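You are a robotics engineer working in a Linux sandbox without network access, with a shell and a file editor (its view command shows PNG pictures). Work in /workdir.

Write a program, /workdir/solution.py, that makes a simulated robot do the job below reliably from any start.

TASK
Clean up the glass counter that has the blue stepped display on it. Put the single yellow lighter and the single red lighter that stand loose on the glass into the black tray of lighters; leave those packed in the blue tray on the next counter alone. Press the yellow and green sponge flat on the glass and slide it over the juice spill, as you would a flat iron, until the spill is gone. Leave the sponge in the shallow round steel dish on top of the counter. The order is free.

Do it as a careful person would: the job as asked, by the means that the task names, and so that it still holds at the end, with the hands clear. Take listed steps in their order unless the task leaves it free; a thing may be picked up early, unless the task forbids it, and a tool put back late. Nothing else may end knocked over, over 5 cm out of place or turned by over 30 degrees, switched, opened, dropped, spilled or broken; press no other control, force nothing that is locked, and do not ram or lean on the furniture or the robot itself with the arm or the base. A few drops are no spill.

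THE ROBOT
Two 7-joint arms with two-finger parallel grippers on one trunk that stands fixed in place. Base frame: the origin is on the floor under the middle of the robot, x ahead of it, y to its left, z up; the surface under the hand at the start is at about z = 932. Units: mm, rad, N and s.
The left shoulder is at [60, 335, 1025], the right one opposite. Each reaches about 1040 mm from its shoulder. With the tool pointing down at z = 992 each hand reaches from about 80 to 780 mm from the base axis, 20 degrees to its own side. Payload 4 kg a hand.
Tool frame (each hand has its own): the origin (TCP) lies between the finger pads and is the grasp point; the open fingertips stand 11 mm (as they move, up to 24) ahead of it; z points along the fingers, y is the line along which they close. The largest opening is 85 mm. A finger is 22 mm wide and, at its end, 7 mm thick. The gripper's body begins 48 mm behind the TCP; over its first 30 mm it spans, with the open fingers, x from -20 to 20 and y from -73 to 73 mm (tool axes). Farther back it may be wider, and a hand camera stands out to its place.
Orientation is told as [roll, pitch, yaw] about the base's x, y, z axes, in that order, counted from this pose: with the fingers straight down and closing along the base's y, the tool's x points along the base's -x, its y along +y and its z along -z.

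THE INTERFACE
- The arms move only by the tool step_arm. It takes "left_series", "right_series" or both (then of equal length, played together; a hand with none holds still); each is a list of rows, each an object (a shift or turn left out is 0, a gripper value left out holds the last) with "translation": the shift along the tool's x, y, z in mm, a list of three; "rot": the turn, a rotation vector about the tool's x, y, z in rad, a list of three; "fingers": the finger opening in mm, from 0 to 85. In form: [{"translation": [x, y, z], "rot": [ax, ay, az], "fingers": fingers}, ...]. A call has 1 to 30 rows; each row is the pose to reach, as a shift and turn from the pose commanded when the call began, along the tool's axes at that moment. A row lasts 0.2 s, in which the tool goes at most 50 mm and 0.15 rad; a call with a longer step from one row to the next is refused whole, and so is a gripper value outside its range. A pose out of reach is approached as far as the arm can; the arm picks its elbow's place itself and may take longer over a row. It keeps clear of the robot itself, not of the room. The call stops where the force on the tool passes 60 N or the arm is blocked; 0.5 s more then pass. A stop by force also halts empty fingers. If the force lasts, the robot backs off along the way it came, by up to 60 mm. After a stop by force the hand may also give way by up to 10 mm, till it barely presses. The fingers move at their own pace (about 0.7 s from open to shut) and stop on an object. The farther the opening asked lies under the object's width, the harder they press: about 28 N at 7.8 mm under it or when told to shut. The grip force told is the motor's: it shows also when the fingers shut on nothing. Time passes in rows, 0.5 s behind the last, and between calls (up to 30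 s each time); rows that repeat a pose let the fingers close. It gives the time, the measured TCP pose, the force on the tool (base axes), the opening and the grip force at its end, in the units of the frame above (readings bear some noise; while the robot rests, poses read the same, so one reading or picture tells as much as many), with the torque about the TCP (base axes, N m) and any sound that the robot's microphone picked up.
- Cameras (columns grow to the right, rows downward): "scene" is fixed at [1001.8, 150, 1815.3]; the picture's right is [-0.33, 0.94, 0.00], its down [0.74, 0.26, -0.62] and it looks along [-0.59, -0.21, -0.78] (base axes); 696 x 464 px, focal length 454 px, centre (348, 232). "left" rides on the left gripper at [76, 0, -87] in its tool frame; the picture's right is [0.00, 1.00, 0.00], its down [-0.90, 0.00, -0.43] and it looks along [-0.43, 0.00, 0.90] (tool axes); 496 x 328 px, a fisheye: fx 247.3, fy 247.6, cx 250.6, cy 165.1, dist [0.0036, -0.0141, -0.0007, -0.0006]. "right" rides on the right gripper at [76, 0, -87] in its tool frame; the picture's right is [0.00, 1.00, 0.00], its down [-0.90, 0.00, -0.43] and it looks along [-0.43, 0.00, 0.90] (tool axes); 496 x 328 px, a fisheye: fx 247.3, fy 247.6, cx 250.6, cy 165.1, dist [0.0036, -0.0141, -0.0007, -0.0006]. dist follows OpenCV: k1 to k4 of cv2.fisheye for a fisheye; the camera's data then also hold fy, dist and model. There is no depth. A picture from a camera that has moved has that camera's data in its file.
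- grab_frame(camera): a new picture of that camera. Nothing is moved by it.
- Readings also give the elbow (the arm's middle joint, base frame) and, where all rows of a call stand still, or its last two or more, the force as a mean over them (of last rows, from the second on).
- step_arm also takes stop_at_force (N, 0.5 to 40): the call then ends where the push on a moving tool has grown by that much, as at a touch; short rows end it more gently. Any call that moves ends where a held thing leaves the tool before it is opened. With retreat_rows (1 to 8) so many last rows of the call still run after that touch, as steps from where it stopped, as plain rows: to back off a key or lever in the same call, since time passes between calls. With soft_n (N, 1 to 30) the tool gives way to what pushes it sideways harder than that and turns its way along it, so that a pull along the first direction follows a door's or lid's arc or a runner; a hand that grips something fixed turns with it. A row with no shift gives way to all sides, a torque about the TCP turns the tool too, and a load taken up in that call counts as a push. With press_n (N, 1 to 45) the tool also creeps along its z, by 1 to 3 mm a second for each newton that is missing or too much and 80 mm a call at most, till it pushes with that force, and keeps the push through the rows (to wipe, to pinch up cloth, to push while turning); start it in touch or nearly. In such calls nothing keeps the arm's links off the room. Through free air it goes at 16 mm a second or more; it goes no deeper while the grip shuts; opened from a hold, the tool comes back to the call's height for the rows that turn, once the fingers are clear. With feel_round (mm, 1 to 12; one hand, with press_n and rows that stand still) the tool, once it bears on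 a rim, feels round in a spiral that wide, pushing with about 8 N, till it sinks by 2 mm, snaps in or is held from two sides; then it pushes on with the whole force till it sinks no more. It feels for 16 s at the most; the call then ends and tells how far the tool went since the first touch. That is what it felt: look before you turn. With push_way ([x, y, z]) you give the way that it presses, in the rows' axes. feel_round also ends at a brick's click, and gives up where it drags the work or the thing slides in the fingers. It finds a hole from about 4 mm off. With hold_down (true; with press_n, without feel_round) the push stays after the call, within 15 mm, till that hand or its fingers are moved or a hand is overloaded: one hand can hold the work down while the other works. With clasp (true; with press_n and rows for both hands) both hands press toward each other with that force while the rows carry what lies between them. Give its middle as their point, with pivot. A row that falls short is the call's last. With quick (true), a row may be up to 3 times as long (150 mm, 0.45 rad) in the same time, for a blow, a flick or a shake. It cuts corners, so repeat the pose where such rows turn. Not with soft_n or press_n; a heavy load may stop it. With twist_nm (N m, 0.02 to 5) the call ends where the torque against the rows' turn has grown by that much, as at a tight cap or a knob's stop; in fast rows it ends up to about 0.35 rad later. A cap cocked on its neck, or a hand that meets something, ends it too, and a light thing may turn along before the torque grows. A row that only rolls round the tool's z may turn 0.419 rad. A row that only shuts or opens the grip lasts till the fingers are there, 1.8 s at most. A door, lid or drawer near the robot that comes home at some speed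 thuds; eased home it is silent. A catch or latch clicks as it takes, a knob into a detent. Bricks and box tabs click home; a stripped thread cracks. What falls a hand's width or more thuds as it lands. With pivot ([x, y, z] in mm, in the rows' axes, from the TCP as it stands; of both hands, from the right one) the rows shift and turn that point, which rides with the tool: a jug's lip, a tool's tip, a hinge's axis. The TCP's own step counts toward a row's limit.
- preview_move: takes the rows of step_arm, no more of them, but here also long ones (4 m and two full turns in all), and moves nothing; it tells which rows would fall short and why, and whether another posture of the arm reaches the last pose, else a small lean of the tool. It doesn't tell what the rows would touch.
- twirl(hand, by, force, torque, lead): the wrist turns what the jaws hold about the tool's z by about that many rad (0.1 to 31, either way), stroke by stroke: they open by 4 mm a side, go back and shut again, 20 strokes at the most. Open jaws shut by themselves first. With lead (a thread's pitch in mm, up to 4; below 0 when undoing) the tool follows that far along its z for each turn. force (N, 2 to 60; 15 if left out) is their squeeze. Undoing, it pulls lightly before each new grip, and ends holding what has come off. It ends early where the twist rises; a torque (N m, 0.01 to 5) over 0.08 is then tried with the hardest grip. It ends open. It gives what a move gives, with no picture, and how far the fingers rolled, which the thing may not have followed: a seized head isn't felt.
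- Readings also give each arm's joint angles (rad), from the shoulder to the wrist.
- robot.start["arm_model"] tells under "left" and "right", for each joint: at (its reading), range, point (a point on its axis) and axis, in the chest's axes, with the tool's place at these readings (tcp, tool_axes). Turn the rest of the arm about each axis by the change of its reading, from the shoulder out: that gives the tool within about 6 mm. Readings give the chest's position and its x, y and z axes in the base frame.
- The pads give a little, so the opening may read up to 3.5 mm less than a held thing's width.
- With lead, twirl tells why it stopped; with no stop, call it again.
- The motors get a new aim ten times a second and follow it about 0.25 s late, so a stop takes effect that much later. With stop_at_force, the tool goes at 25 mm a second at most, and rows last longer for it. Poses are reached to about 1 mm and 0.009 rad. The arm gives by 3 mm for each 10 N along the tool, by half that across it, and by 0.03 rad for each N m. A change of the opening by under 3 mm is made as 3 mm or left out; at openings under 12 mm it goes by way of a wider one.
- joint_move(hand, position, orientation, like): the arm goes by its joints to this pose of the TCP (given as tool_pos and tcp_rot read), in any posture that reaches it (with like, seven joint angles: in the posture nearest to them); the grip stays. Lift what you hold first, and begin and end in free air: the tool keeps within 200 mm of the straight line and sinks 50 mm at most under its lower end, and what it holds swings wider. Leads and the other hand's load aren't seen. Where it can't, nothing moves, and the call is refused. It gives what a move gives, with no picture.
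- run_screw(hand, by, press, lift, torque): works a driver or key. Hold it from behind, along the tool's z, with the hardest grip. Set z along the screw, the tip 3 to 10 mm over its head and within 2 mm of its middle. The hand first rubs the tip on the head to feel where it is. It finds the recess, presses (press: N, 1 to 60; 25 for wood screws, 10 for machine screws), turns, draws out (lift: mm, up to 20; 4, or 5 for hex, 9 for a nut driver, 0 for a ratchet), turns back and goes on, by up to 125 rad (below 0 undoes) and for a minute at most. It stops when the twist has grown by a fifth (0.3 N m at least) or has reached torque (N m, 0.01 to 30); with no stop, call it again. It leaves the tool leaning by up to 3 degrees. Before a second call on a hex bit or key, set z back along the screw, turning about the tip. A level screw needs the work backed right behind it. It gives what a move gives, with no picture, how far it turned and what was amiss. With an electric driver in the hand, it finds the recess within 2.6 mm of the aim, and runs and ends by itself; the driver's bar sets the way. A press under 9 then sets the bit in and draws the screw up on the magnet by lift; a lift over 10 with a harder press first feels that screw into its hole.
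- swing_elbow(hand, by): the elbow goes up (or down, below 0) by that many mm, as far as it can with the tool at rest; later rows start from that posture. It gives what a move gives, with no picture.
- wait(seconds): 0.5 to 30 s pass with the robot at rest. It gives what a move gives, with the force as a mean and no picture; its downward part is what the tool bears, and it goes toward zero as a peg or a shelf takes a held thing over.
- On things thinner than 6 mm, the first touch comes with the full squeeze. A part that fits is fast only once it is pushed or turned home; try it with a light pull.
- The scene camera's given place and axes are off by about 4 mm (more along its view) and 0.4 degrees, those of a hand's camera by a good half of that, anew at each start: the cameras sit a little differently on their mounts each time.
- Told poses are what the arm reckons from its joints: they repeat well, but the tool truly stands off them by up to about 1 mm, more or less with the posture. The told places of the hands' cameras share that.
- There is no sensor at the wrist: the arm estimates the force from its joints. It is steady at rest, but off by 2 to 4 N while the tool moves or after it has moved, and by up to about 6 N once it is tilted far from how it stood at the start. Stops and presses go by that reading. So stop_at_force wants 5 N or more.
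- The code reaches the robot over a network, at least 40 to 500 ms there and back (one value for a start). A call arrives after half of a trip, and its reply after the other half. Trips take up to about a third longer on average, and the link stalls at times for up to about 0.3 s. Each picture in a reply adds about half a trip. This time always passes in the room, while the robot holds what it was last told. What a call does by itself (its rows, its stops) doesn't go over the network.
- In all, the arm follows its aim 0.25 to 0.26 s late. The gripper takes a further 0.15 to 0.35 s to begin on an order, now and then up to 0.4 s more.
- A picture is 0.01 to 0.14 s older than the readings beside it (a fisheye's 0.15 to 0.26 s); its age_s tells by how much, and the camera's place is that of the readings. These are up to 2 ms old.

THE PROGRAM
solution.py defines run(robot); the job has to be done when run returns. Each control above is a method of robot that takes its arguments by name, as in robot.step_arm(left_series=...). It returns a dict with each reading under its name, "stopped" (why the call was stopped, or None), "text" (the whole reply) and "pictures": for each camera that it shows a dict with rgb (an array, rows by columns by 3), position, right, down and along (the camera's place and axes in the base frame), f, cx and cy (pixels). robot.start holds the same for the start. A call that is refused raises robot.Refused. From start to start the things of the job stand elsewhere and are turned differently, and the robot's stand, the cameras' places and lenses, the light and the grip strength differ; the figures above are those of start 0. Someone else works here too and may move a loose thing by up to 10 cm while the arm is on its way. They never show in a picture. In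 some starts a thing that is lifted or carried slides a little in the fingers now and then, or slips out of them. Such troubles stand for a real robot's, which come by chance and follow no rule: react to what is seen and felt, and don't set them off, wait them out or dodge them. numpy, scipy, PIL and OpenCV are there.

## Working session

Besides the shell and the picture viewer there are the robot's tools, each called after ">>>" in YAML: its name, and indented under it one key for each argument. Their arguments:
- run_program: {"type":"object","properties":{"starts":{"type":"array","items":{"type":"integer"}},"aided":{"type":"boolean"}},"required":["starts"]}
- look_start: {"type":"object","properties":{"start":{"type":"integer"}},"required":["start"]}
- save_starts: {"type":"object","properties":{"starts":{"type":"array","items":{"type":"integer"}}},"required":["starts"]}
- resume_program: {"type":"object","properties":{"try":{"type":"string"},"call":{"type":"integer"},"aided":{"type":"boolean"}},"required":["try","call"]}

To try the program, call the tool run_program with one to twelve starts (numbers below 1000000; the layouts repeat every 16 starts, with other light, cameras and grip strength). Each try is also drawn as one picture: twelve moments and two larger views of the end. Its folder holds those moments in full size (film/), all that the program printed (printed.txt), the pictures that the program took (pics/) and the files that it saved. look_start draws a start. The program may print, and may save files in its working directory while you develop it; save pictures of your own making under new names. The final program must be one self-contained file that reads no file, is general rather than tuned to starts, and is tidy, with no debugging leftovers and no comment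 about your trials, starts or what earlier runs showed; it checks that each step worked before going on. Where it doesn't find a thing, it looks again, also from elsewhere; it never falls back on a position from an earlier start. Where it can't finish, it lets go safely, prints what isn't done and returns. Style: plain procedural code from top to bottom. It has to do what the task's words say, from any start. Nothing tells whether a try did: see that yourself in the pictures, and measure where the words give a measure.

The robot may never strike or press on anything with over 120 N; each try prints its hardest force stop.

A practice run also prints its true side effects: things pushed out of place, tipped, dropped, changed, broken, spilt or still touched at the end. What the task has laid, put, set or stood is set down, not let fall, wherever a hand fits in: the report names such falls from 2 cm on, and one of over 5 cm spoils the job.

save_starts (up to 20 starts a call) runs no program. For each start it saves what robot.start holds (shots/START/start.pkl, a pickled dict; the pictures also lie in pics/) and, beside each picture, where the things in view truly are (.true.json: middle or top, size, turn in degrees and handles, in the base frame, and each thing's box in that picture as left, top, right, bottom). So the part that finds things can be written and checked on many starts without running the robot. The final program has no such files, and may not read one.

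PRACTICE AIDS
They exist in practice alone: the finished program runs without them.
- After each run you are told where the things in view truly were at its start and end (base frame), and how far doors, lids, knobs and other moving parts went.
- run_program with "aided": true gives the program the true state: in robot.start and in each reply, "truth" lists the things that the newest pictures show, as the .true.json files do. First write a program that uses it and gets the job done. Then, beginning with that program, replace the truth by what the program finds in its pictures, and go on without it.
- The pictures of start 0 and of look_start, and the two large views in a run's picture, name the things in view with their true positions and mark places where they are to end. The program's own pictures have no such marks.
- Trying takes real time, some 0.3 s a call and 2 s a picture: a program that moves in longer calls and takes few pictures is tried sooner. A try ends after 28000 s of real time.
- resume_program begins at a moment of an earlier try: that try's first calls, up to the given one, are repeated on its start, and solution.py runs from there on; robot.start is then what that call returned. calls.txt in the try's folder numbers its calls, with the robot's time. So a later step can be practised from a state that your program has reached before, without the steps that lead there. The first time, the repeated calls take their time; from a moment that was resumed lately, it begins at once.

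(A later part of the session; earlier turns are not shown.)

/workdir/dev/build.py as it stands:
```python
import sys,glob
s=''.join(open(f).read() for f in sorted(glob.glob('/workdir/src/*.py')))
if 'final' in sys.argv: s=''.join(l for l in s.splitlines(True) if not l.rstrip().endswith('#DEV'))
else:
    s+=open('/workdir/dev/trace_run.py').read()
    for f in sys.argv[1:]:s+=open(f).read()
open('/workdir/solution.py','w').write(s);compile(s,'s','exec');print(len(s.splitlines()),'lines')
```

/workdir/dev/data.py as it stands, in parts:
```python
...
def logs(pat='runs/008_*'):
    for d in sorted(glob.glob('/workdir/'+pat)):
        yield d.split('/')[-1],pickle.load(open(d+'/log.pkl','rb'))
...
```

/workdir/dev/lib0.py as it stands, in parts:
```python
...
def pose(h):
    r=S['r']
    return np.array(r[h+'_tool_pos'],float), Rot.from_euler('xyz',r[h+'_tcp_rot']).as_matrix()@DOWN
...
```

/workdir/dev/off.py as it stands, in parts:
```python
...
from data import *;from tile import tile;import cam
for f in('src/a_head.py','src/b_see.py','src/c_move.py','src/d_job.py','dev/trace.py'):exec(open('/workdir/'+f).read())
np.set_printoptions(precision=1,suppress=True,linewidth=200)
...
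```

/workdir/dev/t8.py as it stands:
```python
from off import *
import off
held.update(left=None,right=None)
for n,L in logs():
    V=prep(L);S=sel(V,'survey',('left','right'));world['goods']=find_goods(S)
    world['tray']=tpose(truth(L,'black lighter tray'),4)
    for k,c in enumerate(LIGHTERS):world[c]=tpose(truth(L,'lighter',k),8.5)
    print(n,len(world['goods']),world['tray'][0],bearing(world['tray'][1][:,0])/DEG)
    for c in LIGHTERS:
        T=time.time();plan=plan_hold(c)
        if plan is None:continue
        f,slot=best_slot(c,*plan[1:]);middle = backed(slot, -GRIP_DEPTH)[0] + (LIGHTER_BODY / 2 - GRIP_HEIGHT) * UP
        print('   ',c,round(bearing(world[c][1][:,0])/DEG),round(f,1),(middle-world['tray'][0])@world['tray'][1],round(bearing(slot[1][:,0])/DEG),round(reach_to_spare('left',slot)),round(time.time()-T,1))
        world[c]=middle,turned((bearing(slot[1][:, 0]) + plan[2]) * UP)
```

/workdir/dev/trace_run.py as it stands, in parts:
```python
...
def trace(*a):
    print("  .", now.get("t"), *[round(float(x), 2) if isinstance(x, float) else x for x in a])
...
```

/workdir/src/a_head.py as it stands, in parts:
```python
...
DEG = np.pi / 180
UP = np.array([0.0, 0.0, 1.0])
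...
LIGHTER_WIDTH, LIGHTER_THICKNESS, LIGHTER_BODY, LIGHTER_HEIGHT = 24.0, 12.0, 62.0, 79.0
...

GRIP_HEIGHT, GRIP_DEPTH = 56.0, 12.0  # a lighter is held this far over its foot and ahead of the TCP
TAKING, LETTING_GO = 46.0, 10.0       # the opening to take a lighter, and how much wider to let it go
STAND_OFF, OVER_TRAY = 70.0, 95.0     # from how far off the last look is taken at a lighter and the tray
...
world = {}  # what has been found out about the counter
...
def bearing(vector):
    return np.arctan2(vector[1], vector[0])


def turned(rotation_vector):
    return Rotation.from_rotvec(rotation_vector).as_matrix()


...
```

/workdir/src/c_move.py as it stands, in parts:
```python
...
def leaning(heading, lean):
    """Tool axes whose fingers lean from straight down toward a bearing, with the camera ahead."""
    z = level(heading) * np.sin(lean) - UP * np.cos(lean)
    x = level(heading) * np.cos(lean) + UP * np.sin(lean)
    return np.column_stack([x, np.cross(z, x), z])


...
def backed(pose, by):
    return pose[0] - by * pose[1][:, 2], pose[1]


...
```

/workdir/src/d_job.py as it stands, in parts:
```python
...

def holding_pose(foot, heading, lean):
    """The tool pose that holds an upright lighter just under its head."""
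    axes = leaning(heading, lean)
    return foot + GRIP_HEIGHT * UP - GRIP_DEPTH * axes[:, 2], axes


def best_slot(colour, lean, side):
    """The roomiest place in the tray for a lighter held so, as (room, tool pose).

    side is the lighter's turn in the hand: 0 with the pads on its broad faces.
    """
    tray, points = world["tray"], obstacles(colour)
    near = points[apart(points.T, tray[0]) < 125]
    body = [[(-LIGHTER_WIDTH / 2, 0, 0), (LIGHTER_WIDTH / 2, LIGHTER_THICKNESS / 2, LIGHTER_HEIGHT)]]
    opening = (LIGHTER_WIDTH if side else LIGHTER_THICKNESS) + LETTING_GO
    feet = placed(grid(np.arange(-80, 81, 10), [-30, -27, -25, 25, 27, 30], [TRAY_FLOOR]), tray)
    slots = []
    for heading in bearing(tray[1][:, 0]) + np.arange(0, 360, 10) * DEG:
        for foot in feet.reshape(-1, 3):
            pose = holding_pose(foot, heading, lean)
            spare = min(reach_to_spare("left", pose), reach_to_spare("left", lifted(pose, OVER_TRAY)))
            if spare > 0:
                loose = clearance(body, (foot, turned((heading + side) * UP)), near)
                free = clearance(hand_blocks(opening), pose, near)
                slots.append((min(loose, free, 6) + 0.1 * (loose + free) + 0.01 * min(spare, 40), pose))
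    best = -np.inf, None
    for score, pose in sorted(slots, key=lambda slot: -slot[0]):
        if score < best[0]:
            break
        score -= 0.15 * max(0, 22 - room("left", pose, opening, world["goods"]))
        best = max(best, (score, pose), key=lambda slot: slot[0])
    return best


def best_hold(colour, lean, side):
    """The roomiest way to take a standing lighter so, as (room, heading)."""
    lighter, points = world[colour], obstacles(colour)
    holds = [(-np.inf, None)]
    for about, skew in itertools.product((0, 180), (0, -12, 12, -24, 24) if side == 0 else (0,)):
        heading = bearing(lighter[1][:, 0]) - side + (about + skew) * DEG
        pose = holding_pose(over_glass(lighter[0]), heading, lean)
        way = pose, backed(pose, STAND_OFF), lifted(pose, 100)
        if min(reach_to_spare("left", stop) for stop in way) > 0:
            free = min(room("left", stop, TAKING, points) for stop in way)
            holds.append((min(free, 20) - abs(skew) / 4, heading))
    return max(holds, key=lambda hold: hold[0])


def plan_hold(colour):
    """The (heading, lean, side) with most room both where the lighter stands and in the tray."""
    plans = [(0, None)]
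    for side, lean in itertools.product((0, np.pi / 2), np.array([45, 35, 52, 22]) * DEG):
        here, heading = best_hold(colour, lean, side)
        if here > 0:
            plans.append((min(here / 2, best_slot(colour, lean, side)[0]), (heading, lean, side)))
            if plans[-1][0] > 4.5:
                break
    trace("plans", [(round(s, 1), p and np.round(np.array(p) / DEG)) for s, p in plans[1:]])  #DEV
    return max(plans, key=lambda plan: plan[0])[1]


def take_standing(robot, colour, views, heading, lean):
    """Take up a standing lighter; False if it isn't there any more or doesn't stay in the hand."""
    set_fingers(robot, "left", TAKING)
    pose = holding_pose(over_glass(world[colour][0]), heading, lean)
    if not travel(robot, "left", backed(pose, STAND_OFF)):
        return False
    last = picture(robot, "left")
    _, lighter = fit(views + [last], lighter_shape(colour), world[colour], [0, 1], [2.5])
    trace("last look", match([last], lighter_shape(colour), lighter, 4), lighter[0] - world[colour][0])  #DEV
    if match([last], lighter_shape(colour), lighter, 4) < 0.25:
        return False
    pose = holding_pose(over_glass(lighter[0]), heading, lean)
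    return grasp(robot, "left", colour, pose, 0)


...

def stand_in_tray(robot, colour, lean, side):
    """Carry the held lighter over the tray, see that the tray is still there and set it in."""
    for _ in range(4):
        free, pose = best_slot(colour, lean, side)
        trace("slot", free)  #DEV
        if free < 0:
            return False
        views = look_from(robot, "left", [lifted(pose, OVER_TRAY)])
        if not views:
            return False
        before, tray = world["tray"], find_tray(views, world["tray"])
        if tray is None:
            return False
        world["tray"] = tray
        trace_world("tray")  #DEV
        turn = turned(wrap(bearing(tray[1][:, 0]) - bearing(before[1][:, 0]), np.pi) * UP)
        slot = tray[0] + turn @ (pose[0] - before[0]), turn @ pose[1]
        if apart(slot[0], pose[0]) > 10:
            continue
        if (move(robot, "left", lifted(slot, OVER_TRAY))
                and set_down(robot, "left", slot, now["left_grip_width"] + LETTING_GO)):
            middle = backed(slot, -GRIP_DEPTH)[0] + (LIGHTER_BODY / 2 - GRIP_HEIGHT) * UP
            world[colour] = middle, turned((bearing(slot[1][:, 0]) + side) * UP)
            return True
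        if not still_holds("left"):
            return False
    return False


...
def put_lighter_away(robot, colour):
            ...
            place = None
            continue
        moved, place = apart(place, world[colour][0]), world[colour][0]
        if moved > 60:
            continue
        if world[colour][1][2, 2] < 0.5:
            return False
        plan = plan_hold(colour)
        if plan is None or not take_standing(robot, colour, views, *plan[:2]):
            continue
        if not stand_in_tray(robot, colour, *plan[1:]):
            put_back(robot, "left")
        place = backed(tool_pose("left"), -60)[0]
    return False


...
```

```bash
cd /workdir && python3 - <<'E'
s=open('src/d_job.py').read()
def rep(a,b,n=1):
    global s
    assert s.count(a)>=1,a
    s=s.replace(a,b)
rep('''def holding_pose(foot, heading, lean):
    """The tool pose that holds an upright lighter just under its head."""
    axes = leaning(heading, lean)
    return foot + GRIP_HEIGHT * UP - GRIP_DEPTH * axes[:, 2], axes
''','''def holding_pose(foot, heading, hold):
    """The tool pose that holds an upright lighter.

    A hold tells the tool's lean, the height of the grip over the lighter's foot and the lighter's
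    turn in the hand, which is 0 with the pads on its broad faces.
    """
    return backed((foot + hold["height"] * UP, leaning(heading, hold["lean"])), GRIP_DEPTH)


def lighter_in_hand(pose, hold):
    """The pose of the lighter that the tool holds upright at that pose."""
    return (backed(pose, -GRIP_DEPTH)[0] + (LIGHTER_BODY / 2 - hold["height"]) * UP,
            turned((bearing(pose[1][:, 0]) + hold["turn"]) * UP))
''')
rep('''def best_slot(colour, lean, side):
    """The roomiest place in the tray for a lighter held so, as (room, tool pose).

    side is the lighter's turn in the hand: 0 with the pads on its broad faces.
    """''','''def best_slot(colour, hold):
    """The roomiest place in the tray for a lighter held so, as (room, tool pose)."""''')
rep("LIGHTER_WIDTH if side else",'LIGHTER_WIDTH if hold["turn"] else')
rep("[-30, -27, -25, 25, 27, 30]","[-33, -30, -27, 27, 30, 33]")
rep("holding_pose(foot, heading, lean)","holding_pose(foot, heading, hold)")
rep("(heading + side) * UP",'(heading + hold["turn"]) * UP')
rep("def best_hold(colour, lean, side):","def best_approach(colour, hold):")
rep("holds = [(-np.inf, None)]","approaches = [(-np.inf, None)]")
rep("holds.append","approaches.append")
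rep("max(holds, key=lambda hold: hold[0])","max(approaches, key=lambda approach: approach[0])")
rep("(0, -12, 12, -24, 24) if side == 0 else (0,)",'(0,) if hold["turn"] else (0, -12, 12, -24, 24)')
rep("- side + (about",'- hold["turn"] + (about')
rep("heading, lean)\n","heading, hold)\n")
rep("views, heading, lean):","views, heading, hold):")
i=s.index("def plan_hold");j=s.index("def take_standing")
s=s[:i]+'''def plan_hold(colour):
    """The (heading, hold) with most room both where the lighter stands and in the tray."""
    plans = [(0, None)]
    for lean, height, turn in itertools.product((45, 33, 20), (56, 68), (0, 90)):
        hold = {"lean": lean * DEG, "height": height, "turn": turn * DEG}
        here, heading = best_approach(colour, hold)
        if here > 0:
            plans.append((min(here / 2, best_slot(colour, hold)[0]), (heading, hold)))
            trace("plan", lean, height, turn, "heading", round(heading / DEG), "here", here, "both", plans[-1][0])  #DEV
            if plans[-1][0] > 4.5:
                break
    return max(plans, key=lambda plan: plan[0])[1]


'''+s[j:]
rep("def stand_in_tray(robot, colour, lean, side):","def stand_in_tray(robot, colour, hold):")
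rep("best_slot(colour, lean, side)","best_slot(colour, hold)")
rep('''            middle = backed(slot, -GRIP_DEPTH)[0] + (LIGHTER_BODY / 2 - GRIP_HEIGHT) * UP
            world[colour] = middle, turned((bearing(slot[1][:, 0]) + side) * UP)
''','''            world[colour] = lighter_in_hand(slot, hold)
''')
rep("*plan[:2])","*plan)")
rep("*plan[1:])","plan[1])")
open('src/d_job.py','w').write(s)
s=open('src/a_head.py').read()
rep("GRIP_HEIGHT, GRIP_DEPTH = 56.0, 12.0  # a lighter is held this far over its foot and ahead of the TCP","GRIP_DEPTH = 12.0                     # how far ahead of the TCP a lighter is held")
rep("46.0, 10.0 ","46.0, 8.0  ")
open('src/a_head.py','w').write(s)
E
cd dev; python3 - <<'E'
s=open('t8.py').read()
s=s.replace("f,slot=best_slot(c,*plan[1:]);middle = backed(slot, -GRIP_DEPTH)[0] + (LIGHTER_BODY / 2 - GRIP_HEIGHT) * UP","f,slot=best_slot(c,plan[1]);middle=lighter_in_hand(slot,plan[1])[0]").replace("middle,turned((bearing(slot[1][:, 0]) + plan[2]) * UP)","lighter_in_hand(slot,plan[1])").replace("logs()","logs('runs/008_start1[78]')")
open('t8.py','w').write(s)
E
python3 t8.py; python3 build.py
```

```text
008_start17 7993 [ 756. -111.  928.] 66.0
  . plan 45 56 0 heading -28 here 17.0 both 6.368372156952164
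    yellow -40 6.4 [70. 27. 35.] -24 122 1.5
  . plan 45 56 0 heading -36 here 3.5319168219951322 both 1.7659584109975661
  . plan 45 56 90 heading 30 here 20.0 both 7.967766952966371
    red -60 8.0 [-50.  30.  35.] -24 102 2.5
008_start18 5711 [790. 190. 925.] -172.0
  . plan 45 56 0 heading -23 here 17.0 both 0.7752029178577051
  . plan 45 56 90 heading 55 here 20.0 both -1.6471147566936888
  . plan 45 68 0 heading -35 here 18.465547598271755 both 4.29999999999999
  . plan 45 68 90 heading 55 here 20.0 both 0.759495137379494
  . plan 33 56 0 heading -23 here 17.0 both 0.8391814904835393
  . plan 33 56 90 heading 55 here 20.0 both -1.347596160729141
  . plan 33 68 0 heading -35 here 19.755702850485996 both 4.299999999999998
  . plan 33 68 90 heading 55 here 20.0 both 1.4224883922133444
  . plan 20 56 0 heading -23 here 14.559763290977564 both -1.3036135713481214
  . plan 20 56 90 heading -125 here 20.0 both -0.9287877325736877
  . plan 20 68 0 heading -35 here 20.0 both 4.299999999999971
  . plan 20 68 90 heading -125 here 20.0 both 2.4893485902886745
    yellow -35 4.3 [20. 33. 35.] 8 91 12.2
  . plan 45 56 0 heading 101 here 14.0 both 0.7752029178577051
  . plan 45 56 90 heading 35 here 20.0 both -1.6471147566936888
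  . plan 45 68 90 heading 35 here 20.0 both 0.759495137379494
  . plan 33 56 0 heading 101 here 14.0 both 0.8391814904835393
  . plan 33 56 90 heading 35 here 20.0 both -1.347596160729141
  . plan 33 68 0 heading 101 here 14.0 both 4.29999999999999
  . plan 33 68 90 heading 35 here 20.0 both 1.4224883922133444
  . plan 20 56 0 heading 113 here 17.0 both -1.3036135713481214
  . plan 20 56 90 heading 35 here 20.0 both -0.9287877325736877
  . plan 20 68 0 heading 113 here 17.0 both 4.299999999999971
  . plan 20 68 90 heading 35 here 20.0 both 2.4893485902886745
    red -55 4.3 [70. 33. 35.] 8 131 11.1
1070 lines
```

```bash
cd /workdir && sed -i 's/plans\[-1\]\[0\] > 4.5/plans[-1][0] > 4/' src/d_job.py && python3 dev/build.py
```

```text
1070 lines
```

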